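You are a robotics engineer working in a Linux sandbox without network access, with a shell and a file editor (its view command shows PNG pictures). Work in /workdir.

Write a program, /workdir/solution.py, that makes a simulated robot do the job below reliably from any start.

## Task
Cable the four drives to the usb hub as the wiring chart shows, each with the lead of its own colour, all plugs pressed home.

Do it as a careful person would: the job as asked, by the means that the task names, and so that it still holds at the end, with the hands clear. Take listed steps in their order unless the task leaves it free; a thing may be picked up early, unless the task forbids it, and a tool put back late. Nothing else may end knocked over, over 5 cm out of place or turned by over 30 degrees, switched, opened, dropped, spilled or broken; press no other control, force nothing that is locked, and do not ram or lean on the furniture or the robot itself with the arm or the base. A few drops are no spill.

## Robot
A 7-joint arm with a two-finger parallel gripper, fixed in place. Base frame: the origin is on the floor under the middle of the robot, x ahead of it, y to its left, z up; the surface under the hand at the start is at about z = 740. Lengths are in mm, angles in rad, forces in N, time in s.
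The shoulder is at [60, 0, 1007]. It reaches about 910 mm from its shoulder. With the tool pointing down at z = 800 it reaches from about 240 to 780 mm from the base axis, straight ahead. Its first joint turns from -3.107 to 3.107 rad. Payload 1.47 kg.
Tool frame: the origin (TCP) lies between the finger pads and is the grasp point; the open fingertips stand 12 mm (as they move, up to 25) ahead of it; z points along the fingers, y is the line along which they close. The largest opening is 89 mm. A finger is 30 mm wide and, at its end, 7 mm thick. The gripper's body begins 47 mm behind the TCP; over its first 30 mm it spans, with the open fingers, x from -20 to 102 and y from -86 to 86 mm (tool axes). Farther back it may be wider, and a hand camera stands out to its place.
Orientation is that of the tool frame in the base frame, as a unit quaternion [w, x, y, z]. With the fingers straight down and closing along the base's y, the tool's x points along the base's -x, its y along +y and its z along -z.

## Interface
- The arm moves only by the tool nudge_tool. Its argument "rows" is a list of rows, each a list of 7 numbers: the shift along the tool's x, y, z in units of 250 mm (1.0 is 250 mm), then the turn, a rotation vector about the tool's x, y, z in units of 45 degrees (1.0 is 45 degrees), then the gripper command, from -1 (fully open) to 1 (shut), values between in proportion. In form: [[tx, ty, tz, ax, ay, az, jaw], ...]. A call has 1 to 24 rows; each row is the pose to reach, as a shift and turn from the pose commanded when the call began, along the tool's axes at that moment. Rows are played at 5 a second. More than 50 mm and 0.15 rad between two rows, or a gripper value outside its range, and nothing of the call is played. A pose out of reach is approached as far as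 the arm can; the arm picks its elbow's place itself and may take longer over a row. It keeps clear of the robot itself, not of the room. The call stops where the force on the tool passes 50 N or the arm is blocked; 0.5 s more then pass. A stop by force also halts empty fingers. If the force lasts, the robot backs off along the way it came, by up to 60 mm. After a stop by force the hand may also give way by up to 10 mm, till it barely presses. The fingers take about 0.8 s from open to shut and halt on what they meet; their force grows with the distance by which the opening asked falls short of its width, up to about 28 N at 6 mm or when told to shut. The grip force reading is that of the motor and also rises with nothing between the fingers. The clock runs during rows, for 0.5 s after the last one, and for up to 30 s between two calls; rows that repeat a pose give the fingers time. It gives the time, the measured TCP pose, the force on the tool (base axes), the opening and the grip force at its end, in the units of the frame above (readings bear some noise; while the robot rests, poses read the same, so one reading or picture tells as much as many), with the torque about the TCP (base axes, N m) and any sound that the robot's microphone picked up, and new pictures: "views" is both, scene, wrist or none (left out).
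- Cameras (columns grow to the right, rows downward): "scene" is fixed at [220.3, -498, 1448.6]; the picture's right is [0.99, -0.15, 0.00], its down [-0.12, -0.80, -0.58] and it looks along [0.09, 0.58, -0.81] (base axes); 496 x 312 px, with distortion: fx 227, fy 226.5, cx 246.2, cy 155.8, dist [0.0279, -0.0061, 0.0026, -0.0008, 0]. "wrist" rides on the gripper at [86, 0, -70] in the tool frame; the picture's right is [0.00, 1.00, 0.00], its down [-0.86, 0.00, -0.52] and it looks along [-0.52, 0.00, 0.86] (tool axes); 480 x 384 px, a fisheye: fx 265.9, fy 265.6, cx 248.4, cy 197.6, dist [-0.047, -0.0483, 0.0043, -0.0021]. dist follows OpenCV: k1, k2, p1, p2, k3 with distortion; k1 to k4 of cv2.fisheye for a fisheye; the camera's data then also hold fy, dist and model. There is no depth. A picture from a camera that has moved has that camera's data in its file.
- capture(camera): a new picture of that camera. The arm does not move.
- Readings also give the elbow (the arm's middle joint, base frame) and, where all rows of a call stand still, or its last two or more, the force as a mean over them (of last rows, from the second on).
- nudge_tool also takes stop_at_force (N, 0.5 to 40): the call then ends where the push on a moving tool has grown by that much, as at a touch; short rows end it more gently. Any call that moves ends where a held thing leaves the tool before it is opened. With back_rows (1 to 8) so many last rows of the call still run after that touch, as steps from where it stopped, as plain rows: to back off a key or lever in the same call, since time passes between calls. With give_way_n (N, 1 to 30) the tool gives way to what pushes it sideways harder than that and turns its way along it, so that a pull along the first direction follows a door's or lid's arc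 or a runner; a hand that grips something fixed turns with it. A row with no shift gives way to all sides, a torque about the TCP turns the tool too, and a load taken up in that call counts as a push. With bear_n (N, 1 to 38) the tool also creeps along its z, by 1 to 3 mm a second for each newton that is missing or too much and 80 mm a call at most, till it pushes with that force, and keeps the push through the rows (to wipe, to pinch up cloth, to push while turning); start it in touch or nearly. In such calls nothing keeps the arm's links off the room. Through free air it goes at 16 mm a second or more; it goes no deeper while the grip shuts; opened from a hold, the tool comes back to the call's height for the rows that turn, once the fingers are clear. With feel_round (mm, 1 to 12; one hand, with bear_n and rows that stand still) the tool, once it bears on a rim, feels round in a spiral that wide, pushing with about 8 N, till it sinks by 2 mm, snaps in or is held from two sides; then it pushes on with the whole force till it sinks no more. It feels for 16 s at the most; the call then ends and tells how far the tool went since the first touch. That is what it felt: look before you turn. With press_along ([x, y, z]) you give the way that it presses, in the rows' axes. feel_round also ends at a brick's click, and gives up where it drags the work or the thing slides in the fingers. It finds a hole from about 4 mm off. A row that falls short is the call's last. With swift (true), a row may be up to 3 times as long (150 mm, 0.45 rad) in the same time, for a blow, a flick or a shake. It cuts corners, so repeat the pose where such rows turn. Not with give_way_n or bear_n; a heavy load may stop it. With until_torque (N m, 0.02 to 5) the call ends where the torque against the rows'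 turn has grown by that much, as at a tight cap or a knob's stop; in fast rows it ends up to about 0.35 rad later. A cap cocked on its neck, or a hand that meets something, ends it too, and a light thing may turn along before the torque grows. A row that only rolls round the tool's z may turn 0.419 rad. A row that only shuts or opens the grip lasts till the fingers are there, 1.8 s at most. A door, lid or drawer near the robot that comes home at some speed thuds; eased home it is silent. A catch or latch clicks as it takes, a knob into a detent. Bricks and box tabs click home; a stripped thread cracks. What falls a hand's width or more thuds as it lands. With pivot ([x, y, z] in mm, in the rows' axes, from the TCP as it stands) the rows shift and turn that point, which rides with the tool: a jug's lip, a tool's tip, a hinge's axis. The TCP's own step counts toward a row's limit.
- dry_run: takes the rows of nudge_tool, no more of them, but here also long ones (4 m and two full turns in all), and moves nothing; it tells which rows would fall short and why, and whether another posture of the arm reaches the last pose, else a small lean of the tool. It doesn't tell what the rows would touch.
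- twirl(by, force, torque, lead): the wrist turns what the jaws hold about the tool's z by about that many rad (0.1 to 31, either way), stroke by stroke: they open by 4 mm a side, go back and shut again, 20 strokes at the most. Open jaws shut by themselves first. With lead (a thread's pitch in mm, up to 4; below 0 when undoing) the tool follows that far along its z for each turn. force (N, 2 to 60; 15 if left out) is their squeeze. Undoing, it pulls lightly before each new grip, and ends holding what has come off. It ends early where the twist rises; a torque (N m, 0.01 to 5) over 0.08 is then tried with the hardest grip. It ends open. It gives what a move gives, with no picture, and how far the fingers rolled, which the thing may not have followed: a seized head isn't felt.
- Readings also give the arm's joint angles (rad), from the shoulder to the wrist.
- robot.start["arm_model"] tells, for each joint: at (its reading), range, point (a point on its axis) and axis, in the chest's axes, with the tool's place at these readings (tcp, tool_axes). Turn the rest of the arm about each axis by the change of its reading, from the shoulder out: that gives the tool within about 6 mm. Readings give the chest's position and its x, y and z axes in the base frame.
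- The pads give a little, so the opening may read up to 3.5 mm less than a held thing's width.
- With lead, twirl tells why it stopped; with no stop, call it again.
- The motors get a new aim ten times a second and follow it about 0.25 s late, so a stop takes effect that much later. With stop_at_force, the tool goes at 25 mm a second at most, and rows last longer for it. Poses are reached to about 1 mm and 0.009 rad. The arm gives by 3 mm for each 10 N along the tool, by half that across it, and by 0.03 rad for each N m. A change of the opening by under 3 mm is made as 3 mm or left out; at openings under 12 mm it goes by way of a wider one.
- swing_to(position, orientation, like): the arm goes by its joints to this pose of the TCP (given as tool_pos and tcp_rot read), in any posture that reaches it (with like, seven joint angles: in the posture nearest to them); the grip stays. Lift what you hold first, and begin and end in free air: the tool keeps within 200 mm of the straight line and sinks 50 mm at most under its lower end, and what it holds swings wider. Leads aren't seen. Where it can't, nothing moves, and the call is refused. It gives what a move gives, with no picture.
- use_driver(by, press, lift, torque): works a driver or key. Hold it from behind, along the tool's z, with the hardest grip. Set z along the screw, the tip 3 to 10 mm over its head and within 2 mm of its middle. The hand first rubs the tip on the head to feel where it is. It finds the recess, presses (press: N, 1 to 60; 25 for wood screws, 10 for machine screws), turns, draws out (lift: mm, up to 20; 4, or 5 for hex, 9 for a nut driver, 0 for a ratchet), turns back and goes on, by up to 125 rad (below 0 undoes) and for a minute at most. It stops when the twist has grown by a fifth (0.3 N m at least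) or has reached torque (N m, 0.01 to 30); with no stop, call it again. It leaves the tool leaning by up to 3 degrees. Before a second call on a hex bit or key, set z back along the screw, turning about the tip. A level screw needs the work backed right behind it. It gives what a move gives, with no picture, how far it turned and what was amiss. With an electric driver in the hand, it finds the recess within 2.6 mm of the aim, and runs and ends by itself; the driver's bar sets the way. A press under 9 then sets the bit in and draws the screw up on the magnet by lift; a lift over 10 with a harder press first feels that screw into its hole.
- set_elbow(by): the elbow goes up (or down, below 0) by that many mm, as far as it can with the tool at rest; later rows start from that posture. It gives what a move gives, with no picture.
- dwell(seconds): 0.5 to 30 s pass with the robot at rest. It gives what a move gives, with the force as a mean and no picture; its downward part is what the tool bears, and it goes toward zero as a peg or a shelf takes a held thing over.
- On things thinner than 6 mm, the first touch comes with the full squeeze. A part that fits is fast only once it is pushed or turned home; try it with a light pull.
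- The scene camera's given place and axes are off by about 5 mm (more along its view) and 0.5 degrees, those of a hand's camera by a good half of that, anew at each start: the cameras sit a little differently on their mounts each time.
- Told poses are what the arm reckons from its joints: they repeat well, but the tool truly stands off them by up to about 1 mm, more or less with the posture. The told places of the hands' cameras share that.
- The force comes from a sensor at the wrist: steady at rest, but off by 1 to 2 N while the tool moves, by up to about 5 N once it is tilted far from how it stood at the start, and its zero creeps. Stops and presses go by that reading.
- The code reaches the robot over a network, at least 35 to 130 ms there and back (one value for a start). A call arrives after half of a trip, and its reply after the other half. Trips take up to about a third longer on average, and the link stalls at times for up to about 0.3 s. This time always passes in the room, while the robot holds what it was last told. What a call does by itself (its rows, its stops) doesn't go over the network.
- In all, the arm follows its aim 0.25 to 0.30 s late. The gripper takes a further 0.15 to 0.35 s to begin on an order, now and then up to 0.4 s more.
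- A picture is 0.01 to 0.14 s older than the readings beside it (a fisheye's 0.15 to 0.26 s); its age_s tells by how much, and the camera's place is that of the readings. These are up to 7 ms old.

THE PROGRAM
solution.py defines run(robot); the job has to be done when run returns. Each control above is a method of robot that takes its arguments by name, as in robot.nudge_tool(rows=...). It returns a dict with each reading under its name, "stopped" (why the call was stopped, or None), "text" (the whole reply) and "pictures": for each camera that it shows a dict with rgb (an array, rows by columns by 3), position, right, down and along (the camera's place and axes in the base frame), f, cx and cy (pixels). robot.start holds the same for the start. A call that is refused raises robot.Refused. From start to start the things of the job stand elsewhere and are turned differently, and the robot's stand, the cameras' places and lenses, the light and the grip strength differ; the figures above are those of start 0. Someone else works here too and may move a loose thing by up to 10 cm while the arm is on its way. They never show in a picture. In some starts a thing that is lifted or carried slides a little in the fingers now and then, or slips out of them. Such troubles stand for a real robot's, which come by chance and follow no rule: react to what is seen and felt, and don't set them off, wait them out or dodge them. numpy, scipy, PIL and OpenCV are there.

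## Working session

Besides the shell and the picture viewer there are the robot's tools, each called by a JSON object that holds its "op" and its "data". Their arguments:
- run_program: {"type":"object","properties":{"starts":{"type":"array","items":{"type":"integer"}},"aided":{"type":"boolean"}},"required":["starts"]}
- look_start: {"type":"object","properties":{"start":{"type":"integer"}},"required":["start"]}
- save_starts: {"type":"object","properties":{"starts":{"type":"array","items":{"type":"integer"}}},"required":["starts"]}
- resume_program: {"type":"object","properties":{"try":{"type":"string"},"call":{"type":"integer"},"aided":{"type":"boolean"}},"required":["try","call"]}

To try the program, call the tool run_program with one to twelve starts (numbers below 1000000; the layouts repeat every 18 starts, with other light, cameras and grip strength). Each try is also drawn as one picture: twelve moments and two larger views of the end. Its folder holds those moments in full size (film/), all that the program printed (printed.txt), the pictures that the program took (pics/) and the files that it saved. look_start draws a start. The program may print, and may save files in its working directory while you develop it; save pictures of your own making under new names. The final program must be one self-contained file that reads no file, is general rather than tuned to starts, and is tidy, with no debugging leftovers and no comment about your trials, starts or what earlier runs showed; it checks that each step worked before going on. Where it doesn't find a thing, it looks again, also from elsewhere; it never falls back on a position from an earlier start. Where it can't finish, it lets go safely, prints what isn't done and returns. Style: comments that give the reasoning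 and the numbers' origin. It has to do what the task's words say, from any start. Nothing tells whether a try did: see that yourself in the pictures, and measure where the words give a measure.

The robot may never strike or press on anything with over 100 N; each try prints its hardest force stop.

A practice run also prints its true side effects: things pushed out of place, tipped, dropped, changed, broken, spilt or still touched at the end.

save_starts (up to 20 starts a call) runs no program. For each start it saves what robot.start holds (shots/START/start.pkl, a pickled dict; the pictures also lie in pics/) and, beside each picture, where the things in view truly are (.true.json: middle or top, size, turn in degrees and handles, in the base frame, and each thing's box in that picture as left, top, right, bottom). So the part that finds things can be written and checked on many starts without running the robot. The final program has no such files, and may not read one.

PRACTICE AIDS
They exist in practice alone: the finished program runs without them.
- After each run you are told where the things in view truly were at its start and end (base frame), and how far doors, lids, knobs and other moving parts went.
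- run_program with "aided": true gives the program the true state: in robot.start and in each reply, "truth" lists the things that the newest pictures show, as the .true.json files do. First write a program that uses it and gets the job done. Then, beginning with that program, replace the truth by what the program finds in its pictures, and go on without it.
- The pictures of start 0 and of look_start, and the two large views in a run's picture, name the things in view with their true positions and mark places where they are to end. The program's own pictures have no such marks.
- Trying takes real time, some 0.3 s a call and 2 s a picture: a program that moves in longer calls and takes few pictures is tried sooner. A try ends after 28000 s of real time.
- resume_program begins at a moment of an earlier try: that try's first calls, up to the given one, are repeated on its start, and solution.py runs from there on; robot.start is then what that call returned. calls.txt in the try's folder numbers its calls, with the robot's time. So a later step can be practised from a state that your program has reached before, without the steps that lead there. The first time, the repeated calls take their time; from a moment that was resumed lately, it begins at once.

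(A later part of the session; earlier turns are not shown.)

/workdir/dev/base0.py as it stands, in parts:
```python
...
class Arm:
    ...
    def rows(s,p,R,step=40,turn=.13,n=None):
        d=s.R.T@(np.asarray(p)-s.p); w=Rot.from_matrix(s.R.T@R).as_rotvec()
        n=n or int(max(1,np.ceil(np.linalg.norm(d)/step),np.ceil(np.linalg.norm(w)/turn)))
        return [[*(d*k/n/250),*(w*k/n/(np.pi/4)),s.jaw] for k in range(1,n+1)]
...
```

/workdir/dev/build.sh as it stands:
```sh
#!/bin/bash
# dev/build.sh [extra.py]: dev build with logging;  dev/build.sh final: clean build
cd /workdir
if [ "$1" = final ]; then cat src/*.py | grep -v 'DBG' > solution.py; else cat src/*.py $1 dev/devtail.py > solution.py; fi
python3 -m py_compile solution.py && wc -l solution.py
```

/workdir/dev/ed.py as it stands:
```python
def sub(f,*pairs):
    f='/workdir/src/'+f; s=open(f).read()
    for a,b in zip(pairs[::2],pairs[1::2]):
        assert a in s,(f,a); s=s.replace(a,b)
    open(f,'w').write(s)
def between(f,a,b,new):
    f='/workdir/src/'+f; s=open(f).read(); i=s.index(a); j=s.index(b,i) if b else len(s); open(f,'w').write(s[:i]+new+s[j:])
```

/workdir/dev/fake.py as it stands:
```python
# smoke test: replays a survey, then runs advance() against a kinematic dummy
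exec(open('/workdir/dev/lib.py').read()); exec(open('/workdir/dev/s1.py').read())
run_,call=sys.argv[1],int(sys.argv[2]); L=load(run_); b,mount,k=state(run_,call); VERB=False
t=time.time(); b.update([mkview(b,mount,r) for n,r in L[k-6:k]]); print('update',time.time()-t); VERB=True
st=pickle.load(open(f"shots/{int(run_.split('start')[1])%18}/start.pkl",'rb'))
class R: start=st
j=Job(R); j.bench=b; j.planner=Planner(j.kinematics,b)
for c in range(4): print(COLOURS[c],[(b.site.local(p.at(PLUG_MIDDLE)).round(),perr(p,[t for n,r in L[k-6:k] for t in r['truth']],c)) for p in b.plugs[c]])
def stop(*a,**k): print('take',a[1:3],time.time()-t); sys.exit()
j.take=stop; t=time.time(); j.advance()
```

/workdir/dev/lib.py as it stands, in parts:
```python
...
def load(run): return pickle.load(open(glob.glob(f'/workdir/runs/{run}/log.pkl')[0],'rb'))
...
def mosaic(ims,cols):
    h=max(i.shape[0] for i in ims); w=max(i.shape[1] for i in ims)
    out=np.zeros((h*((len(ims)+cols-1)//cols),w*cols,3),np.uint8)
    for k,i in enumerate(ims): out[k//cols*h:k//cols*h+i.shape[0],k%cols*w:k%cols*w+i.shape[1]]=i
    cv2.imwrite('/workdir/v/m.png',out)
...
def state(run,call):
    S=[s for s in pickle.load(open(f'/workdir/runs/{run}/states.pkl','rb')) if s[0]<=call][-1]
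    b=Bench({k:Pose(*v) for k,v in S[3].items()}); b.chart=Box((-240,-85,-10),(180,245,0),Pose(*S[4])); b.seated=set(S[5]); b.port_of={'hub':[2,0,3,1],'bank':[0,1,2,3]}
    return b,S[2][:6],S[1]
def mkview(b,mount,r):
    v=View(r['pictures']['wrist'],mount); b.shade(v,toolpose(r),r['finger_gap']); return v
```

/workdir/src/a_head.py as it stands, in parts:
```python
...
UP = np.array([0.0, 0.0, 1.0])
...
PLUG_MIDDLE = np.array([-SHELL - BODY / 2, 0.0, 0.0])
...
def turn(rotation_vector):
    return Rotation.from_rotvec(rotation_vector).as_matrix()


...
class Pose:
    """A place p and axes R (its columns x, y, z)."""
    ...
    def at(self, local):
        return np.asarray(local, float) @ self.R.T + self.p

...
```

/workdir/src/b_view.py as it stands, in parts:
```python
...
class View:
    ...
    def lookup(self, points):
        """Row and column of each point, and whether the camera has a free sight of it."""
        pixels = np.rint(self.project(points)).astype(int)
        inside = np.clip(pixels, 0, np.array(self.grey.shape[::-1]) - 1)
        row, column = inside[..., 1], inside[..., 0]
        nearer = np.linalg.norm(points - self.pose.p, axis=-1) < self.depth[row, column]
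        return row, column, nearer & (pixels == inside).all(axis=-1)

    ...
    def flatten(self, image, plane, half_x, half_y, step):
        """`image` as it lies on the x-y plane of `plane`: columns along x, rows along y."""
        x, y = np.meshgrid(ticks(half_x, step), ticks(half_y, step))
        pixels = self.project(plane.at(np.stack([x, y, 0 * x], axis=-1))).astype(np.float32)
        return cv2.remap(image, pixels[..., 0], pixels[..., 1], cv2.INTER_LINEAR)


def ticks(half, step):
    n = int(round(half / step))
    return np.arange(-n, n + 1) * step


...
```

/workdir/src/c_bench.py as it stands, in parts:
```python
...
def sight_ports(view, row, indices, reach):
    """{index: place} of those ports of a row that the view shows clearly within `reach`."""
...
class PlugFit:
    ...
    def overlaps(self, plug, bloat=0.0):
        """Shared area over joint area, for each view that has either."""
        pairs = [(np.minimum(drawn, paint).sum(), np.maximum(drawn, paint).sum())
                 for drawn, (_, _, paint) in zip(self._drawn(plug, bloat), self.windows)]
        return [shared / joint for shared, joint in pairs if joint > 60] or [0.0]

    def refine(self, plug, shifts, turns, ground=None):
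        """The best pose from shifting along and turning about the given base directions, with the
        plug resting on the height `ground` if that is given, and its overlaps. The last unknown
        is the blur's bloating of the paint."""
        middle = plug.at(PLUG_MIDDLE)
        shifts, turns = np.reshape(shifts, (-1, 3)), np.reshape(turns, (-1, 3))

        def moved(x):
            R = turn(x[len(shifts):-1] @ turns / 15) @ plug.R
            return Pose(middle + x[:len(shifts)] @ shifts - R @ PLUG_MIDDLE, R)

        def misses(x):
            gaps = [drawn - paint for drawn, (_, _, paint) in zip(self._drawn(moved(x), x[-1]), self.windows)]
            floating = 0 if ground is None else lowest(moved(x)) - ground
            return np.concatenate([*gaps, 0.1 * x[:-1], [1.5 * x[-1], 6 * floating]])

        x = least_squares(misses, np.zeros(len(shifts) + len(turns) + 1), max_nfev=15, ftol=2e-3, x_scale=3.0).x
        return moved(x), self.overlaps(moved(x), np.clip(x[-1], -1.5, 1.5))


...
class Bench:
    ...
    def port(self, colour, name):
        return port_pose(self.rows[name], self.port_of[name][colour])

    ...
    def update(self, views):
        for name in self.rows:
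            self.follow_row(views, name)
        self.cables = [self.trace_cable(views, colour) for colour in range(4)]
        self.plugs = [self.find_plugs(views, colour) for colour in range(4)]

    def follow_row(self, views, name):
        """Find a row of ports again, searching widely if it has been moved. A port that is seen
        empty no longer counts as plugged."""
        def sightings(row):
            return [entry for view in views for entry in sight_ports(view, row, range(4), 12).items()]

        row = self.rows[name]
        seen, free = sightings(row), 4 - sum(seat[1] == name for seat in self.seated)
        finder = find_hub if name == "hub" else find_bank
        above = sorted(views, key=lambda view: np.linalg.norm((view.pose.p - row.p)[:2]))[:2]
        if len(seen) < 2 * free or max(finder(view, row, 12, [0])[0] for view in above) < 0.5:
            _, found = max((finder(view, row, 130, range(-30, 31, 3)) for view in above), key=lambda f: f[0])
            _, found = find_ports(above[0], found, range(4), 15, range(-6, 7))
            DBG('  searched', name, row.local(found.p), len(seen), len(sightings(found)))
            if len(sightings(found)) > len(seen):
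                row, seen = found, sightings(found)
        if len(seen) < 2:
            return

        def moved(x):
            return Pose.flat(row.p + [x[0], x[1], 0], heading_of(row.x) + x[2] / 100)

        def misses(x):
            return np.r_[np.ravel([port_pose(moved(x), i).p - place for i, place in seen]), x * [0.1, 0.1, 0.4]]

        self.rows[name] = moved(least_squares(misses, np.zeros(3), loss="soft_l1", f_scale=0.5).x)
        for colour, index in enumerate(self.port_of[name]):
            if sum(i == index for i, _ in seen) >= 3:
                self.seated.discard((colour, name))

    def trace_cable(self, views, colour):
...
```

View /workdir/v/m.png

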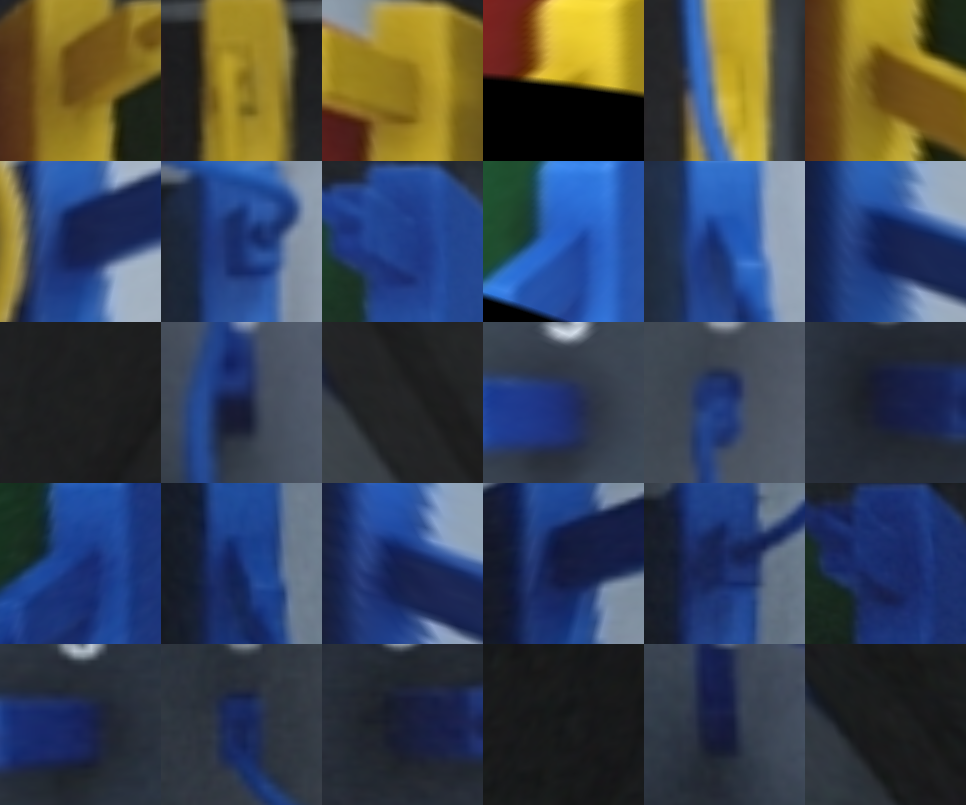

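```bash
cd /workdir && python3 - <<'E'
exec(open('/workdir/dev/lib.py').read())
R=collections.defaultdict(list)
for f in sorted(glob.glob('/workdir/runs/01[258]*/states.pkl')):
    S=pickle.load(open(f,'rb')); run=f.split('/')[-2]
    if not S: continue
    L=load(run); b,mount,k=state(run,S[-1][0]); V=[mkview(b,mount,r) for n,r in L[k-6:k]]
    for c in range(4):
        for name in b.rows:
            p=b.port(c,name); vals=[]
            for v in V:
                if v.lookup(p.p+UP*2)[2]: vals.append(v.flatten(v.paint,p,3,5,1.).max(axis=2).min())
            R[name,(c,name) in b.seated].append(round(float(np.median(vals)),2))
for k,v in R.items(): print(k,sorted(v))
E
```

```text
('hub', False) [0.0, 0.0, 0.0, 0.0, 0.0, 0.0, 0.0, 0.0, 0.0, 0.0, 0.0, 0.0, 0.0, 0.0, 0.0, 0.0, 0.0, 0.0, 0.0, 0.0, 0.0, 0.0, 0.0, 0.0, 0.0, 0.0, 0.0, 0.0, 0.0, 0.0, 0.0]
('bank', False) [0.0, 0.0, 0.0, 0.0, 0.0, 0.0, 0.0, 0.0, 0.01, 0.01, 0.02, 0.03, 0.04, 0.06, 0.06, 0.06, 0.07, 0.11, 0.14, 0.15, 0.18, 0.21, 0.34, 0.39, 0.49]
('bank', True) [0.85, 0.94, 1.0, 1.0, 1.0, 1.0, 1.0, 1.0, 1.0, 1.0, 1.0]
('hub', True) [0.0, 0.22, 0.26, 0.29, 0.61]
```

```bash
cd /workdir && python3 - <<'E'
exec(open('/workdir/dev/lib.py').read())
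R=collections.defaultdict(list)
for f in sorted(glob.glob('/workdir/runs/01[258]*/states.pkl')):
    S=pickle.load(open(f,'rb')); run=f.split('/')[-2]
    if not S: continue
    L=load(run); b,mount,k=state(run,S[-1][0]); V=[mkview(b,mount,r) for n,r in L[k-6:k]]
    for c in range(4):
        for name in b.rows:
            p=b.port(c,name); vals=[]
            for v in V:
                if v.lookup(p.p+UP*2)[2]: vals.append(v.flatten(v.paint,p,1,2,1.).max(axis=2).min())
            R[name,(c,name) in b.seated].append(round(float(np.median(vals)),2))
            if name=='hub' and (c,name) in b.seated: print(run,c,np.array(vals),[v.rgb[v.lookup(p.p)[:2]].tolist() for v in V[:3]])
for k,v in R.items(): print(k,sorted(v)[-8:])
E
```

```text
012_start4 1 [1.  1.  1.  1.  0.7] [[103, 87, 20], [79, 64, 20], [73, 59, 26]]
015_start5 3 [0.4 0.9 1.  0.5] [[31, 32, 32], [20, 27, 53], [34, 35, 37]]
015_start8 1 [0.1 1.  0.4 0.5 0.2] [[86, 71, 27], [26, 42, 96], [85, 72, 28]]
015_start8 3 [1.  1.  0.1 0.4] [[29, 31, 32], [23, 35, 91], [24, 36, 86]]
018_start8 3 [1.  1.  0.  0.5] [[25, 37, 97], [22, 35, 83], [27, 32, 54]]
('hub', False) [0.0, 0.0, 0.0, 0.0, 0.0, 0.0, 0.0, 0.01]
('bank', False) [0.16, 0.18, 0.22, 0.23, 0.32, 0.37, 0.51, 0.58]
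('bank', True) [1.0, 1.0, 1.0, 1.0, 1.0, 1.0, 1.0, 1.0]
('hub', True) [0.39, 0.68, 0.72, 0.77, 1.0]
```

```bash
cd /workdir && python3 - <<'E'
exec(open('/workdir/dev/ed.py').read())
between('c_bench.py','    def follow_row','        finder = find_hub','''    def seen_empty(self, views, colour, name):
        """A plug paints its port's mouth over. On a drive, blur tints even an empty one."""
        port = self.port(colour, name)
        paints = [view.flatten(view.paint, port, 1, 2, 1.0).max(axis=2).min() for view in views if view.lookup(port.p)[2]]
        return len(paints) >= 3 and np.median(paints) < (0.1 if name == "hub" else 0.65)

    def follow_row(self, views, name):
        """Find a row again by its free ports, searching widely if it has been moved."""
        def sightings(row):
            return [entry for view in views for entry in sight_ports(view, row, free, 12).items()]

        row, free = self.rows[name], [i for c, i in enumerate(self.port_of[name]) if (c, name) not in self.seated]
        if not free:
            return
        seen = sightings(row)
''')
sub('c_bench.py','len(seen) < 2 * free or','len(seen) < 2 * len(free) or','found, range(4), 15,','found, free, 15,','''        for colour, index in enumerate(self.port_of[name]):
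            if sum(i == index for i, _ in seen) >= 3:
                self.seated.discard((colour, name))
''','','''            self.follow_row(views, name)
''','''            self.follow_row(views, name)
        self.seated = {seat for seat in self.seated if not self.seen_empty(views, *seat)}
''','''    def refine(self''','''    def nearest(self, plug):
        """The pose, or one shifted and turned on the level where the plug has plainly moved."""
        if np.mean(self.overlaps(plug)) > 0.6:
            return plug
        middle, turned = plug.at(PLUG_MIDDLE), [turn(UP * angle) @ plug.R for angle in ticks(0.6, 0.3)]
        return max((Pose(middle + [x, y, 0] - R @ PLUG_MIDDLE, R) for x in ticks(15, 5) for y in ticks(15, 5) for R in turned),
                   key=lambda pose: np.mean(self.overlaps(pose)))

    def refine(self''')
E
dev/build.sh; export OMP_NUM_THREADS=1; python3 dev/fake.py 018_start8 80 | tail -3 | cut -c1-220
cat > dev/show.sh <<'E'
#!/bin/bash
# show.sh RUN [from] [to] : condensed log
for f in /workdir/runs/$1*/dbg.txt; do echo "== $(basename $(dirname $f))"; awk -v a=${2:-0} -v b=${3:-99999} '{n=substr($1,2)+0} (n>=a && n<=b) || $1 !~ /^\[/' $f | grep -vE "^\[[0-9]+\]     [rgyb] | route |chart " | grep -E "${G:-.}" | sed -E 's/ +/ /g; s/\[ /[/g' | cut -c1-${W:-150}; done
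E
chmod +x dev/show.sh
```

```text
1497 solution.py
choices -5.9 bh-25 N45/21b0; -3.4 bh-25 None; 2.8 yb247 N52/4a0; 3.4 yh247 N52/4a0; 4.1 gh265 N45/4a0; 4.6 yb-99 None;
DO blue hub N45/21b0 direct way -1
take (3, N45/21b0) 0.511282205581665
```

{"op": "run_program", "data": {"starts": [0,2,3,8], "aided": true}}

```text
start 0: the program ran to its end; ended at 419 s after 331 calls; force stops 0; side effects: none; picture: runs/019_start0/film.png
truly, at the start (base frame, mm): red usb lead middle [381.0, -289.0, 743.0]; red usb plug middle [270.0, -180.0, 744.0], turned -130.0 degrees; red usb plug middle [509.0, -378.0, 744.0], turned -130.0 degrees; yellow usb lead middle [614.0, -19.0, 743.0]; yellow usb plug middle [524.0, 108.0, 744.0], turned -149.0 degrees; yellow usb plug middle [682.0, -159.0, 744.0], turned -149.0 degrees; green usb lead middle [555.0, -93.0, 743.0]; green usb plug middle [447.0, 18.0, 744.0], turned -141.0 degrees; green usb plug middle [644.0, -221.0, 744.0], turned -141.0 degrees; blue usb lead middle [322.0, -333.0, 743.0]; blue usb plug middle [206.0, -229.0, 744.0], turned -127.0 degrees; blue usb plug middle [453.0, -416.0, 744.0], turned -127.0 degrees; usb hub middle [405.0, -122.0, 764.0], turned -135.0 degrees; drive bank middle [480.0, -233.0, 785.0], turned -139.0 degrees
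truly, at the end (base frame, mm): red usb lead middle [381.0, -289.0, 743.0]; red usb plug middle [271.0, -180.0, 744.0], turned -129.0 degrees; red usb plug middle [509.0, -378.0, 744.0], turned -130.0 degrees; yellow usb lead middle [614.0, -19.0, 743.0]; yellow usb plug middle [524.0, 108.0, 744.0], turned -149.0 degrees; yellow usb plug middle [682.0, -159.0, 744.0], turned -149.0 degrees; green usb lead middle [555.0, -93.0, 743.0]; green usb plug middle [447.0, 18.0, 744.0], turned -141.0 degrees; green usb plug middle [644.0, -221.0, 744.0], turned -141.0 degrees; blue usb lead middle [338.0, -294.0, 842.0]; blue usb plug middle [267.0, -341.0, 750.0], turned -131.0 degrees; blue usb plug middle [411.0, -251.0, 843.0], turned -50.0 degrees; drive bank middle [480.0, -233.0, 785.0], turned -139.0 degrees; power pack middle [297.0, -438.0, 753.0], turned -41.0 degrees; usb hub middle [405.0, -122.0, 764.0], turned -135.0 degrees; brown card box left side middle [191.0, -441.0, 741.0], turned to 0.0 degrees (shut 90.0, open 0.0)
truly, parts that move: brown card box left front ear turns from 90 (shut) to 0 (open) degrees: -0 at the start, -0 to -0 on the way, -0 at the end; brown card box left side turns from 90 (shut) to 0 (open) degrees: 0 at the start, 0 to 0 on the way, 0 at the end; brown card box left back ear turns from 90 (shut) to 0 (open) degrees: 0 at the start, 0 to 0 on the way, 0 at the end; brown card box left lid wing turns from 90 (shut) to 0 (open) degrees: 0 at the start, 0 to 0 on the way, 0 at the end
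seated 1 troubles 4
real 576 cpu 36

start 2: the program ran to its end; ended at 330 s after 231 calls; force stops 0; side effects: none; picture: runs/019_start2/film.png
truly, at the start (base frame, mm): red usb lead middle [344.0, 356.0, 743.0]; red usb plug middle [222.0, 259.0, 744.0], turned -47.0 degrees; red usb plug middle [448.0, 471.0, 744.0], turned -47.0 degrees; yellow usb lead middle [70.0, 617.0, 743.0]; yellow usb plug middle [-17.0, 488.0, 744.0], turned -38.0 degrees; yellow usb plug middle [176.0, 731.0, 744.0], turned -38.0 degrees; green usb lead middle [171.0, 561.0, 743.0]; green usb plug middle [68.0, 445.0, 744.0], turned -46.0 degrees; green usb plug middle [292.0, 659.0, 744.0], turned -46.0 degrees; blue usb lead middle [384.0, 304.0, 743.0]; blue usb plug middle [281.0, 188.0, 744.0], turned -37.0 degrees; blue usb plug middle [468.0, 435.0, 744.0], turned -37.0 degrees; usb hub middle [194.0, 397.0, 764.0], turned -43.0 degrees; drive bank middle [291.0, 504.0, 785.0], turned -45.0 degrees; door lever middle [-377.0, 573.0, 1021.0], turned to -0.0 degrees (shut 0.0, open 40.0)
truly, at the end (base frame, mm): red usb lead middle [344.0, 356.0, 743.0]; red usb plug middle [222.0, 259.0, 744.0], turned -47.0 degrees; red usb plug middle [448.0, 471.0, 744.0], turned -47.0 degrees; yellow usb lead middle [70.0, 617.0, 743.0]; yellow usb plug middle [-17.0, 488.0, 744.0], turned -38.0 degrees; yellow usb plug middle [176.0, 731.0, 744.0], turned -38.0 degrees; green usb lead middle [171.0, 561.0, 743.0]; green usb plug middle [68.0, 445.0, 744.0], turned -46.0 degrees; green usb plug middle [292.0, 659.0, 744.0], turned -46.0 degrees; blue usb lead middle [340.0, 355.0, 870.0]; blue usb plug middle [322.0, 281.0, 761.0], turned -17.0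 degrees; blue usb plug middle [313.0, 436.0, 843.0], turned 45.0 degrees; usb hub middle [194.0, 397.0, 764.0], turned -43.0 degrees; drive bank middle [291.0, 504.0, 785.0], turned -45.0 degrees; door lever middle [-377.0, 573.0, 1021.0], turned to -0.0 degrees (shut 0.0, open 40.0)
truly, parts that move: door lever turns from 0 (shut) to 40 (open) degrees: -0 at the start, -0 to -0 on the way, -0 at the end; brown card box left front ear turns from 90 (shut) to 0 (open) degrees: -0 at the start, -0 to -0 on the way, -0 at the end; brown card box left back ear turns from 90 (shut) to 0 (open) degrees: 0 at the start, 0 to 0 on the way, 0 at the end; brown card box left side turns from 90 (shut) to 0 (open) degrees: 0 at the start, 0 to 0 on the way, 0 at the end; brown card box left lid wing turns from 90 (shut) to 0 (open) degrees: 0 at the start, 0 to 0 on the way, 0 at the end
seated 1 troubles 4
real 270 cpu 46

start 3: the program ran to its end; ended at 589 s after 438 calls; force stops 0; side effects: none; picture: runs/019_start3/film.png
truly, at the start (base frame, mm): red usb lead middle [529.0, 327.0, 743.0]; red usb plug middle [410.0, 226.0, 744.0], turned -45.0 degrees; red usb plug middle [629.0, 446.0, 744.0], turned -45.0 degrees; yellow usb lead middle [270.0, 560.0, 743.0]; yellow usb plug middle [175.0, 436.0, 744.0], turned -42.0 degrees; yellow usb plug middle [383.0, 666.0, 744.0], turned -42.0 degrees; green usb lead middle [308.0, 531.0, 743.0]; green usb plug middle [206.0, 413.0, 744.0], turned -46.0 degrees; green usb plug middle [428.0, 630.0, 744.0], turned -46.0 degrees; blue usb lead middle [578.0, 272.0, 743.0]; blue usb plug middle [445.0, 193.0, 744.0], turned -55.0 degrees; blue usb plug middle [698.0, 371.0, 744.0], turned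 -55.0 degrees; usb hub middle [355.0, 372.0, 764.0], turned -51.0 degrees; drive bank middle [460.0, 462.0, 785.0], turned -49.0 degrees
truly, at the end (base frame, mm): red usb lead middle [529.0, 327.0, 743.0]; red usb plug middle [410.0, 226.0, 744.0], turned -45.0 degrees; red usb plug middle [629.0, 446.0, 744.0], turned -45.0 degrees; yellow usb lead middle [344.0, 501.0, 852.0]; yellow usb plug middle [240.0, 494.0, 755.0], turned -79.0 degrees; yellow usb plug middle [422.0, 456.0, 843.0], turned -139.0 degrees; green usb lead middle [308.0, 531.0, 743.0]; green usb plug middle [206.0, 413.0, 744.0], turned -46.0 degrees; green usb plug middle [428.0, 630.0, 744.0], turned -46.0 degrees; blue usb lead middle [390.0, 378.0, 886.0]; blue usb plug middle [312.0, 418.0, 801.0], turned -141.0 degrees; blue usb plug middle [477.0, 393.0, 843.0], turned 39.0 degrees; usb hub middle [355.0, 372.0, 764.0], turned -51.0 degrees; drive bank middle [460.0, 462.0, 785.0], turned -49.0 degrees
truly, parts that move: brown card box left front ear turns from 90 (shut) to 0 (open) degrees: -0 at the start, -0 to -0 on the way, -0 at the end; brown card box left side turns from 90 (shut) to 0 (open) degrees: 0 at the start, 0 to 0 on the way, 0 at the end; brown card box left back ear turns from 90 (shut) to 0 (open) degrees: 0 at the start, 0 to 0 on the way, 0 at the end; brown card box left lid wing turns from 90 (shut) to 0 (open) degrees: 0 at the start, 0 to 0 on the way, 0 at the end
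seated 3 troubles 4
real 697 cpu 57

start 8: the program ran to its end; ended at 384 s after 286 calls; force stops 0; side effects: none; picture: runs/019_start8/film.png
truly, at the start (base frame, mm): red usb lead middle [444.0, 393.0, 743.0]; red usb plug middle [320.0, 299.0, 744.0], turned -48.0 degrees; red usb plug middle [551.0, 505.0, 744.0], turned -48.0 degrees; yellow usb lead middle [191.0, 653.0, 743.0]; yellow usb plug middle [68.0, 557.0, 744.0], turned -57.0 degrees; yellow usb plug middle [327.0, 728.0, 744.0], turned -57.0 degrees; green usb lead middle [252.0, 609.0, 743.0]; green usb plug middle [152.0, 489.0, 744.0], turned -45.0 degrees; green usb plug middle [369.0, 710.0, 744.0], turned -45.0 degrees; blue usb lead middle [511.0, 331.0, 743.0]; blue usb plug middle [374.0, 257.0, 744.0], turned -57.0 degrees; blue usb plug middle [634.0, 426.0, 744.0], turned -57.0 degrees; usb hub middle [299.0, 441.0, 764.0], turned -45.0 degrees; drive bank middle [405.0, 544.0, 785.0], turned -45.0 degrees; power pack middle [615.0, 332.0, 753.0], turned 49.0 degrees; brown card box left front ear middle [549.0, 157.0, 741.0], turned to -0.0 degrees (shut 90.0, open 0.0)
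truly, at the end (base frame, mm): red usb lead middle [444.0, 393.0, 743.0]; red usb plug middle [320.0, 299.0, 744.0], turned -48.0 degrees; red usb plug middle [551.0, 505.0, 744.0], turned -48.0 degrees; yellow usb lead middle [191.0, 653.0, 743.0]; yellow usb plug middle [68.0, 557.0, 744.0], turned -57.0 degrees; yellow usb plug middle [327.0, 728.0, 744.0], turned -57.0 degrees; green usb lead middle [252.0, 609.0, 743.0]; green usb plug middle [152.0, 489.0, 744.0], turned -45.0 degrees; green usb plug middle [369.0, 710.0, 744.0], turned -45.0 degrees; blue usb lead middle [368.0, 443.0, 875.0]; blue usb plug middle [281.0, 453.0, 801.0], turned 45.0 degrees; blue usb plug middle [427.0, 477.0, 843.0], turned 45.0 degrees; brown card box left front ear middle [549.0, 157.0, 741.0], turned to -0.0 degrees (shut 90.0, open 0.0); brown card box left side middle [618.0, 227.0, 741.0], turned to 0.0 degrees (shut 90.0, open 0.0); power pack middle [615.0, 332.0, 753.0], turned 49.0 degrees; usb hub middle [299.0, 441.0, 764.0], turned -45.0 degrees
truly, parts that move: brown card box left front ear turns from 90 (shut) to 0 (open) degrees: -0 at the start, -0 to -0 on the way, -0 at the end; brown card box left back ear turns from 90 (shut) to 0 (open) degrees: 0 at the start, 0 to 0 on the way, 0 at the end; brown card box left side turns from 90 (shut) to 0 (open) degrees: 0 at the start, 0 to 0 on the way, 0 at the end; brown card box left lid wing turns from 90 (shut) to 0 (open) degrees: 0 at the start, 0 to 0 on the way, 0 at the end
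seated 2 troubles 4
real 380 cpu 42
```

```bash
cd /workdir; G="DO|TROUBLE|Error|calib|searched" dev/show.sh 019
```

```text
== 019_start0
[50] calibrated [1.1 -1.5 -6.3 3. 3.8 4.6] 0.21 rise 0.4
[64] DO blue bank N58/4a0 direct way -1
[128] DO blue hub N58/8b0 direct way -1
[135] TROUBLE the blue plug was not where it had been seen 
[154] DO blue hub N58/4b0 direct way -1
[159] TROUBLE the blue plug was not where it had been seen 
[178] DO blue hub N45/21b0 direct way -1
[185] TROUBLE the blue plug was not where it had been seen 
[204] DO blue hub N0/4b0 direct way -1
[311] TROUBLE the blue plug did not go home 
== 019_start2
[51] calibrated [0. 3.2 0.4 3.6 0.5 4.7] 0.23 rise 0.1
[65] DO blue bank N58/4a0 direct way -1
[120] DO blue hub B-40/7b3 stage way 0
[134] TROUBLE the blue plug was not where it had been seen 
[152] DO yellow bank N52/4a0 direct way 1
[157] TROUBLE the robot refused a move: it found no way there; nothing moved it found no way there; nothing moved
[177] DO yellow bank N45/4a0 direct way 1
[179] TROUBLE the robot refused a move: it found no way there; nothing moved it found no way there; nothing moved
[198] DO blue hub B-40/7a3 stage way 0
[207] TROUBLE the blue plug was not where it had been seen 
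== 019_start3
[46] calibrated [2.3 2.1 3.7 -1.2 -1.6 2. ] 0.38 rise 0.7
[59] DO blue bank N58/4a0 direct way -1
[116] DO blue hub N45/21b0 direct way -1
[122] TROUBLE the blue plug was not where it had been seen 
[141] DO blue hub N15/12b0 direct way -1
[155] TROUBLE the blue plug was not where it had been seen 
[173] DO blue hub N30/18b0 direct way -1
[187] TROUBLE the blue plug was not where it had been seen 
[206] DO blue hub N0/4b0 direct way -1
[261] DO yellow bank N52/4a0 direct way 1
[315] DO yellow hub N45/4a0 direct way -1
[419] TROUBLE the yellow plug did not go home 
== 019_start8
[49] calibrated [2.2 1.4 0. -7.1 -6.1 -2.4] 0.28 rise 0.7
[63] DO blue bank N58/4a0 direct way -1
[126] DO blue hub N45/21b0 direct way -1
[131] TROUBLE the blue plug was not where it had been seen 
[151] DO blue hub N30/18b0 direct way -1
[158] TROUBLE the blue plug was not where it had been seen 
[178] DO blue hub N15/12b0 direct way -1
[188] TROUBLE the blue plug was not where it had been seen 
[207] DO blue hub N45/21a0 direct way 1
[259] DO yellow bank N52/4a0 direct way 1
[265] TROUBLE the robot refused a move: it found no way there; nothing moved it found no way there; nothing moved
```

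```bash
cd /workdir && dev/show.sh 019_start8 64 265; dev/show.sh 019_start3 206 420 | head -60; for s in 2:157 2:179 8:265; do awk -v n=${s#*:} '$1>=n-2 && $1<=n' runs/019_start${s%:*}/trace.txt | sed -E 's/ [FT]=\[[^]]*\]//g'; done
```

```text
== 019_start8
[69] close [0.92] err[-1. -0.7 1.2] tdip0 dip-0 roll0
[71] close [0.92] err[-0.8 -0.1 1.2] tdip0 dip-0 roll0
[73] close [0.92] err[-0.8 -0.3 1.2] tdip0 dip-0 roll0
[75] touched [-0.1 -0.4 -1.2]
[79] close [0.92] err[-0.3 -0.3 0.7] tdip0 dip-0 roll0
[84] gripped 5.9 true[0.3 0.3 0.3] tilt90 yaw3
[93] port seen 0.96 [-3.3 0.4 0. ] held err[-0.4 -0.7 0.3] tdip89 dip90 roll-0
[98] peck (0, 0) touch [0.3 0.6 -0.3] free [-0.2 0.2 -0.1]
[101] 12 sink 2.2 [0.5 -0.4 10.7] 5.9 False
[104] 22 sink 4.6 [-0.4 -0.4 21.4] 5.9 False
[105] 32 sink 10.1 [-4.8 -2.5 26.1] 5.9 True
[106] true[9.7 0.9 -0.3] tilt0 yaw1
[126] SURVEY t 156.6 hub [299.2 441. 788.7] -44.8 bank [404.3 544. 830.7] ['bb']
[126] choices -6.0 bh-38 N45/21b0; -3.5 bh-38 None; 2.8 yb248 N52/4a0; 3.3 yh248 N52/4a0; 4.2 gh266 N45/4a0; 4.6 yb-98 None;
[126] DO blue hub N45/21b0 direct way -1
[131] close [0.49] err[-5.3 2.1 -1.1] tdip30 dip28 roll-4
[131] TROUBLE the blue plug was not where it had been seen 
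[151] SURVEY t 194.2 hub [299.3 440.8 788.7] -44.7 bank [405. 543.6 830.7] ['bb']
[151] choices -5.7 bh-38 N30/18b0; -3.5 bh-38 None; 2.8 yb248 N52/4a0; 3.3 yh248 N52/4a0; 4.1 gh266 N45/4a0; 4.6 yb-98 None;
[151] DO blue hub N30/18b0 direct way -1
[156] close [0.63] err[-1.3 0.2 0.6] tdip30 dip28 roll-2
[158] close [0.37] err[-8.6 -5.3 -3.5] tdip30 dip28 roll-2
[158] TROUBLE the blue plug was not where it had been seen 
[178] SURVEY t 233.9 hub [299.3 440.9 788.7] -44.8 bank [404.6 543.9 830.7] ['bb']
[178] choices -4.2 bh-58 N15/12b0; -2.0 bh-58 None; 2.8 yb248 N52/4a0; 3.3 yh248 N52/4a0; 4.1 gh266 N45/4a0; 4.6 yb-98 None;
[178] DO blue hub N15/12b0 direct way -1
[181] close [0.71] err[-0.9 -0.2 0.1] tdip26 dip23 roll-1
[183] close [0.69] err[-1.6 0. -0.2] tdip26 dip23 roll-1
[185] close [0.58] err[-1.5 0.3 -0.1] tdip26 dip23 roll-1
[188] close [0.48] err[-2.3 0.3 -0.5] tdip26 dip23 roll-1
[188] TROUBLE the blue plug was not where it had been seen 
[207] SURVEY t 274.6 hub [299.2 440.8 788.7] -44.8 bank [404.4 544. 830.7] ['bb']
[207] choices -2.7 bh-58 N45/21a0; -0.5 bh-58 None; 2.8 yb248 N52/4a0; 3.3 yh248 N52/4a0; 4.2 gh266 N45/4a0; 4.6 yb-97 None;
[207] DO blue hub N45/21a0 direct way 1
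[212] close [0.9] err[-1. -0.6 0.2] tdip26 dip23 roll-2
[214] close [0.91] err[-1. 0.2 1.3] tdip23 dip23 roll-2
[216] close [0.9] err[-1.7 -0.3 2.1] tdip20 dip23 roll-2
[219] close [0.92] err[-0.8 -0. 2.5] tdip19 dip23 roll-2
[222] gripped 5.9 true[0.8 -0.1 -2.5] tilt70 yaw-0
[228] port seen 0.93 [1.2 -0.1 0. ] held err[-1.7 0.5 2.6] tdip86 dip90 roll0
[231] peck (0, 0) touch [0.2 0.3 -0.3] free [-0.3 -0.1 0.4]
[233] 12 sink 1.7 [-0.8 -0.8 11.2] 5.9 False
[235] 22 sink 2.7 [-1.2 0.9 22.1] 5.9 False
[237] 32 sink 10.1 [1.7 -1.6 26.6] 5.9 True
[238] true[9.7 0.3 -0.5] tilt3 yaw-0
[259] SURVEY t 344.8 hub [299.1 440.9 788.7] -45.1 bank [404.2 544.1 830.7] ['bb', 'bh']
[259] choices 2.7 yb247 N52/4a0; 3.5 yh247 N58/4a0; 4.2 gh266 N45/4a0; 4.6 yb-99 None; 4.7 gb-87 None; 5.6 yb247 None;
[259] DO yellow bank N52/4a0 direct way 1
[265] TROUBLE the robot refused a move: it found no way there; nothing moved it found no way there; nothing moved
== 019_start3
[206] SURVEY t 268.0 hub [328.3 404.8 788.7] -50.8 bank [460. 461.8 830.7] ['bb']
[206] choices -2.4 bh-76 N0/4b0; -0.5 bh-76 None; 4.6 yb-113 None; 4.8 yb236 N52/4a0; 5.3 rb282 None; 5.8 yh-113 None;
[206] DO blue hub N0/4b0 direct way -1
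[210] close [0.88] err[-1.1 -0.7 1.2] tdip20 dip19 roll-7
[212] close [0.77] err[-0.7 0.2 1.5] tdip20 dip19 roll-7
[214] close [0.64] err[-0.8 0. 1.4] tdip20 dip19 roll-7
[217] close [0.6] err[-0.8 -0. 1.4] tdip20 dip19 roll-7
[220] gripped 6.0 true[0.8 -0. -1.4] tilt70 yaw-4
[229] port seen 0.53 [-0. 0.5 0. ] held err[-1.2 -0. 0.9] tdip89 dip90 roll0
[234] peck (0, 0) touch [-0.1 0.4 -0.4] free [0.3 -0.3 -0.6]
[236] 12 sink 1.5 [-1.3 -1.9 14.4] 6.0 False
[238] 22 sink 5.3 [1.2 -3.8 23.1] 6.0 False
[239] 32 sink 10.1 [0.4 -2.2 22.9] 6.0 True
[240] true[9.7 0.2 0.5] tilt1 yaw-0
[261] SURVEY t 342.7 hub [328.9 404.7 788.7] -50.9 bank [460.2 461.6 830.7] ['bb', 'bh']
[261] choices 4.6 yb-114 None; 4.7 yb236 N52/4a0; 4.8 gb-103 None; 5.3 gh247 N45/4a0; 5.8 yh-114 None; 5.9 yh-114 N0/4b0;
[261] staging yb (4.7, B15/4b0, array([-260.2, 207.4, 4.5]), array([-0.9, 0.3, -0. ]))
[261] DO yellow bank N52/4a0 direct way 1
[267] close [0.92] err[-1.8 2. 1.2] tdip0 dip-0 roll0
[269] close [0.93] err[-0.8 1.4 1.2] tdip0 dip-0 roll0
[271] close [0.93] err[-0.1 0.6 1.2] tdip0 dip-0 roll0
[273] touched [-0.1 0.4 -0.9]
[276] close [0.9] err[-0.2 0.5 0.9] tdip0 dip-0 roll0
[279] gripped 6.0 true[0.2 -0.5 0.1] tilt90 yaw1
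[286] port seen 0.6 [0. 0.8 0. ] held err[0. -0.7 0.4] tdip89 dip90 roll0
[289] peck (0, 0) touch [-0.1 0.2 -0.7] free [0.1 -0.6 -0.4]
[291] 12 sink 2.2 [0.5 -1.2 10.8] 6.0 False
[294] 22 sink 9.7 [-0.3 -0.9 14.8] 6.0 True
[295] true[9.7 0.5 -0.7] tilt1 yaw-0
[315] SURVEY t 418.8 hub [328.7 405. 788.7] -51.1 bank [459.8 462.1 830.7] ['bb', 'bh', 'yb']
[315] choices -5.7 yh-22 N45/4a0; -2.9 yh-22 None; 6.0 rh282 None; 6.5 rb-70 None; 7.3 rb282 None; 7.4 rb-70 B40/4b0;
[315] DO yellow hub N45/4a0 direct way -1
[319] close [0.93] err[-1.1 0.4 0.6] tdip34 dip32 roll-0
[321] close [0.93] err[-1.3 0. 0.5] tdip34 dip32 roll-0
[323] close [0.91] err[-1.5 0.1 0.4] tdip34 dip32 roll-0
[327] close [0.88] err[-1. -0. 0.7] tdip34 dip32 roll-0
[332] gripped 6.0 true[1. -0.2 -0.7] tilt56 yaw-0
[338] port seen 0.01 [4. 0.9 0. ] held err[-0.6 0.2 1.5] tdip88 dip90 roll-0
[343] peck (0, 0) touch [-0.4 0.4 -10.4] free [0.5 -0.1 -0.8]
[344] 12 sink 5.0 [-0.3 -0. 0. ] 6.0 False
[344] 22 sink 5.0 [-0.3 -0. 0. ] 6.0 False
[344] 32 sink 5.0 [-0.3 -0. 0. ] 6.0 False
[344] 42 sink 5.0 [-0.3 -0. 0. ] 6.0 False
[345] true[15.7 0.1 0.4] tilt2 yaw0
[350] peck (2.5, 0) touch [0. 0.4 -9.9] free [-0.3 -0.4 -0.9]
[351] 12 sink 5.2 [0.2 0.6 0.1] 6.0 False
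[351] 22 sink 5.2 [0.2 0.6 0.1] 6.0 False
[351] 32 sink 5.2 [0.2 0.6 0.1] 6.0 False
[351] 42 sink 5.2 [0.2 0.6 0.1] 6.0 False
[352] true[15.7 0.4 3.2] tilt4 yaw0
[357] peck (-2.5, 0) touch [0.4 0.1 -10.1] free [0. -0.3 -0.8]
[358] 12 sink 4.6 [-0. 0.3 -0.1] 6.0 False
[358] 22 sink 4.6 [-0. 0.3 -0.1] 6.0 False
[358] 32 sink 4.6 [-0. 0.3 -0.1] 6.0 False
[358] 42 sink 4.6 [-0. 0.3 -0.1] 6.0 False
[359] true[15.7 -0. -1. ] tilt0 yaw0
[366] peck (5, 0) touch [-0.6 0.1 -10.5] free [0.2 -0.4 -0.8]
[367] 12 sink 5.1 [-0.1 0.3 0.2] 6.0 False
[367] 22 sink 5.1 [-0.1 0.3 0.2] 6.0 False
155 swing t=216.7 p=[254.3, 448.2, 917.1] gap=27.6 q=[1.8, -0.1, -0.6, 2.3, -0.3, 0.6, 0.7]  
156 swing t=217.8 p=[234.8, 485.2, 905.9] gap=27.6 q=[2.1, 0.1, -0.8, 2.3, -0.3, 0.5, 0.9]  
157 swing t=219.2 p=[214.5, 522.2, 895.4] gap=27.6 q=[2.4, 0.2, -1.0, 2.3, -0.3, 0.3, 0.9]  
178 nudge t=255.6 p=[162.5, 594.3, 950.2] gap=27.6 q=[1.5, 0.3, -0.0, 1.8, -0.2, 0.9, 0.8]  
179 swing t=256.9 p=[150.6, 639.9, 883.0] gap=27.6 q=[1.8, 0.5, -0.4, 1.8, -0.3, 0.5, 0.9]  
263 swing t=356.6 p=[325.2, 459.7, 913.3] gap=27.5 q=[1.9, 0.1, -0.8, 2.2, -0.4, 0.6, 0.8]  
264 swing t=357.7 p=[315.6, 472.9, 909.1] gap=27.5 q=[2.1, 0.2, -1.0, 2.2, -0.5, 0.5, 1.0]  
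265 swing t=358.8 p=[307.7, 485.7, 905.3] gap=27.5 q=[2.4, 0.3, -1.2, 2.3, -0.5, 0.4, 1.1]  
```

```bash
cd /workdir && dev/show.sh 019_start0 204 275 | grep -v "SURVEY" | head -40; dev/show.sh 019_start2 120 134; grep -E "^\[120\]     b" runs/019_start2/dbg.txt; python3 - <<'E'
exec(open('/workdir/dev/lib.py').read())
ims=[]
for run,ns in (('019_start3',[0]),('019_start8',[131,188]),('019_start2',[118,134]),('019_start0',[229])):
    L=load(run)
    for n in ns:
        m,r=min(L,key=lambda e:abs(int(e[0])-n)); im=np.ascontiguousarray(r['pictures'].get('wrist',L[1][1]['pictures']['wrist'])['rgb'][:,:,::-1]); cv2.putText(im,m,(5,20),0,.6,(0,0,255),2); ims.append(im)
mosaic(ims,3)
E
```

```text
== 019_start0
[204] choices -2.6 bh61 N0/4b0; -0.5 bh61 None; 3.2 yb241 N52/4a0; 3.4 yh-103 N58/4a0; 4.3 yb-103 N58/4a0; 4.4 rb282 N0/4a0;
[204] DO blue hub N0/4b0 direct way -1
[209] close [0.89] err[-2.4 -0.5 0.3] tdip34 dip31 roll-11
[211] close [0.86] err[-2. -0.6 0.5] tdip34 dip31 roll-11
[213] close [0.84] err[-1.6 -0.5 0.8] tdip34 dip31 roll-11
[218] close [0.82] err[-2.1 -0.7 0.5] tdip34 dip31 roll-11
[222] gripped 5.9 true[1.8 -0.1 -0.8] tilt56 yaw-6
[230] port seen 0.66 [-0.1 -0.2 0. ] held err[-2.4 -0.2 0.3] tdip86 dip90 roll0
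[233] peck (0, 0) touch [0.2 0.1 1.8] free [-1.1 -2.3 -3.1]
[234] 12 sink 0.2 [-1.6 -2.3 11.7] 5.5 False
[235] true[0.4 -0.8 -0.3] tilt4 yaw-12
[241] peck (2.5, 0) touch [-0.4 -0.1 1.7] free [-0.8 -2.7 -3.6]
[242] 12 sink 0.2 [-1.1 -1.3 10.9] 5.5 False
[243] true[0.4 -0.1 1.8] tilt6 yaw-12
[248] peck (-2.5, 0) touch [0. -0.5 0.7] free [-0.9 -2.3 -3.4]
[249] 12 sink 0.4 [-0.1 -1.2 11. ] 5.5 False
[250] true[1.4 -0.1 -1. ] tilt3 yaw-13
[257] peck (5, 0) touch [-0. 0.4 1.8] free [-1.5 -2.5 -3.6]
[258] 12 sink 0.1 [-2.3 0.3 11.1] 5.5 False
[259] true[0.4 0.6 3.9] tilt8 yaw-13
[265] peck (-5, 0) touch [0.3 -0.1 1.7] free [-1.4 -2.3 -3. ]
[267] 12 sink 0.2 [-1.1 -1.5 13.1] 5.5 False
[268] true[0.4 -0.8 -3.2] tilt1 yaw-14
[273] peck (0, 2.5) touch [0.3 -0.2 1.3] free [-1.2 -2.2 -3.3]
[274] 12 sink 0.1 [-0.8 -1. 11.3] 5.5 False
[275] true[0.4 2.7 0.4] tilt5 yaw-15
== 019_start2
[120] SURVEY t 153.6 hub [193.5 397.1 788.1] -42.4 bank [290.7 503.3 830.1] ['bb']
[120] choices -1.4 bh120 None; 2.6 yb254 N52/4a0; 4.4 yh254 N52/4a0; 4.9 yh-97 N45/4a0; 4.9 yb-97 None; 5.2 yb254 None;
[120] staging bh (4.9, B-40/7b3, array([260.2, 187.4, 8. ]), array([0.9, 0.3, 0. ]))
[120] DO blue hub B-40/7b3 stage way 0
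[130] close [0.67, 0.63] err[-0.5 -1.5 -0.4] tdip90 dip-87 roll3
[132] close [0.64] err[-0.9 5.8 -3.2] tdip90 dip-87 roll3
[134] close [0.5] err[-2.1 26.8 -0.4] tdip90 dip-87 roll3
[134] TROUBLE the blue plug was not where it had been seen 
[120]     b [ 49. 112. 109.] h134 err[6.9 9.9 1. ] tdip90 dip-62 roll-8
```

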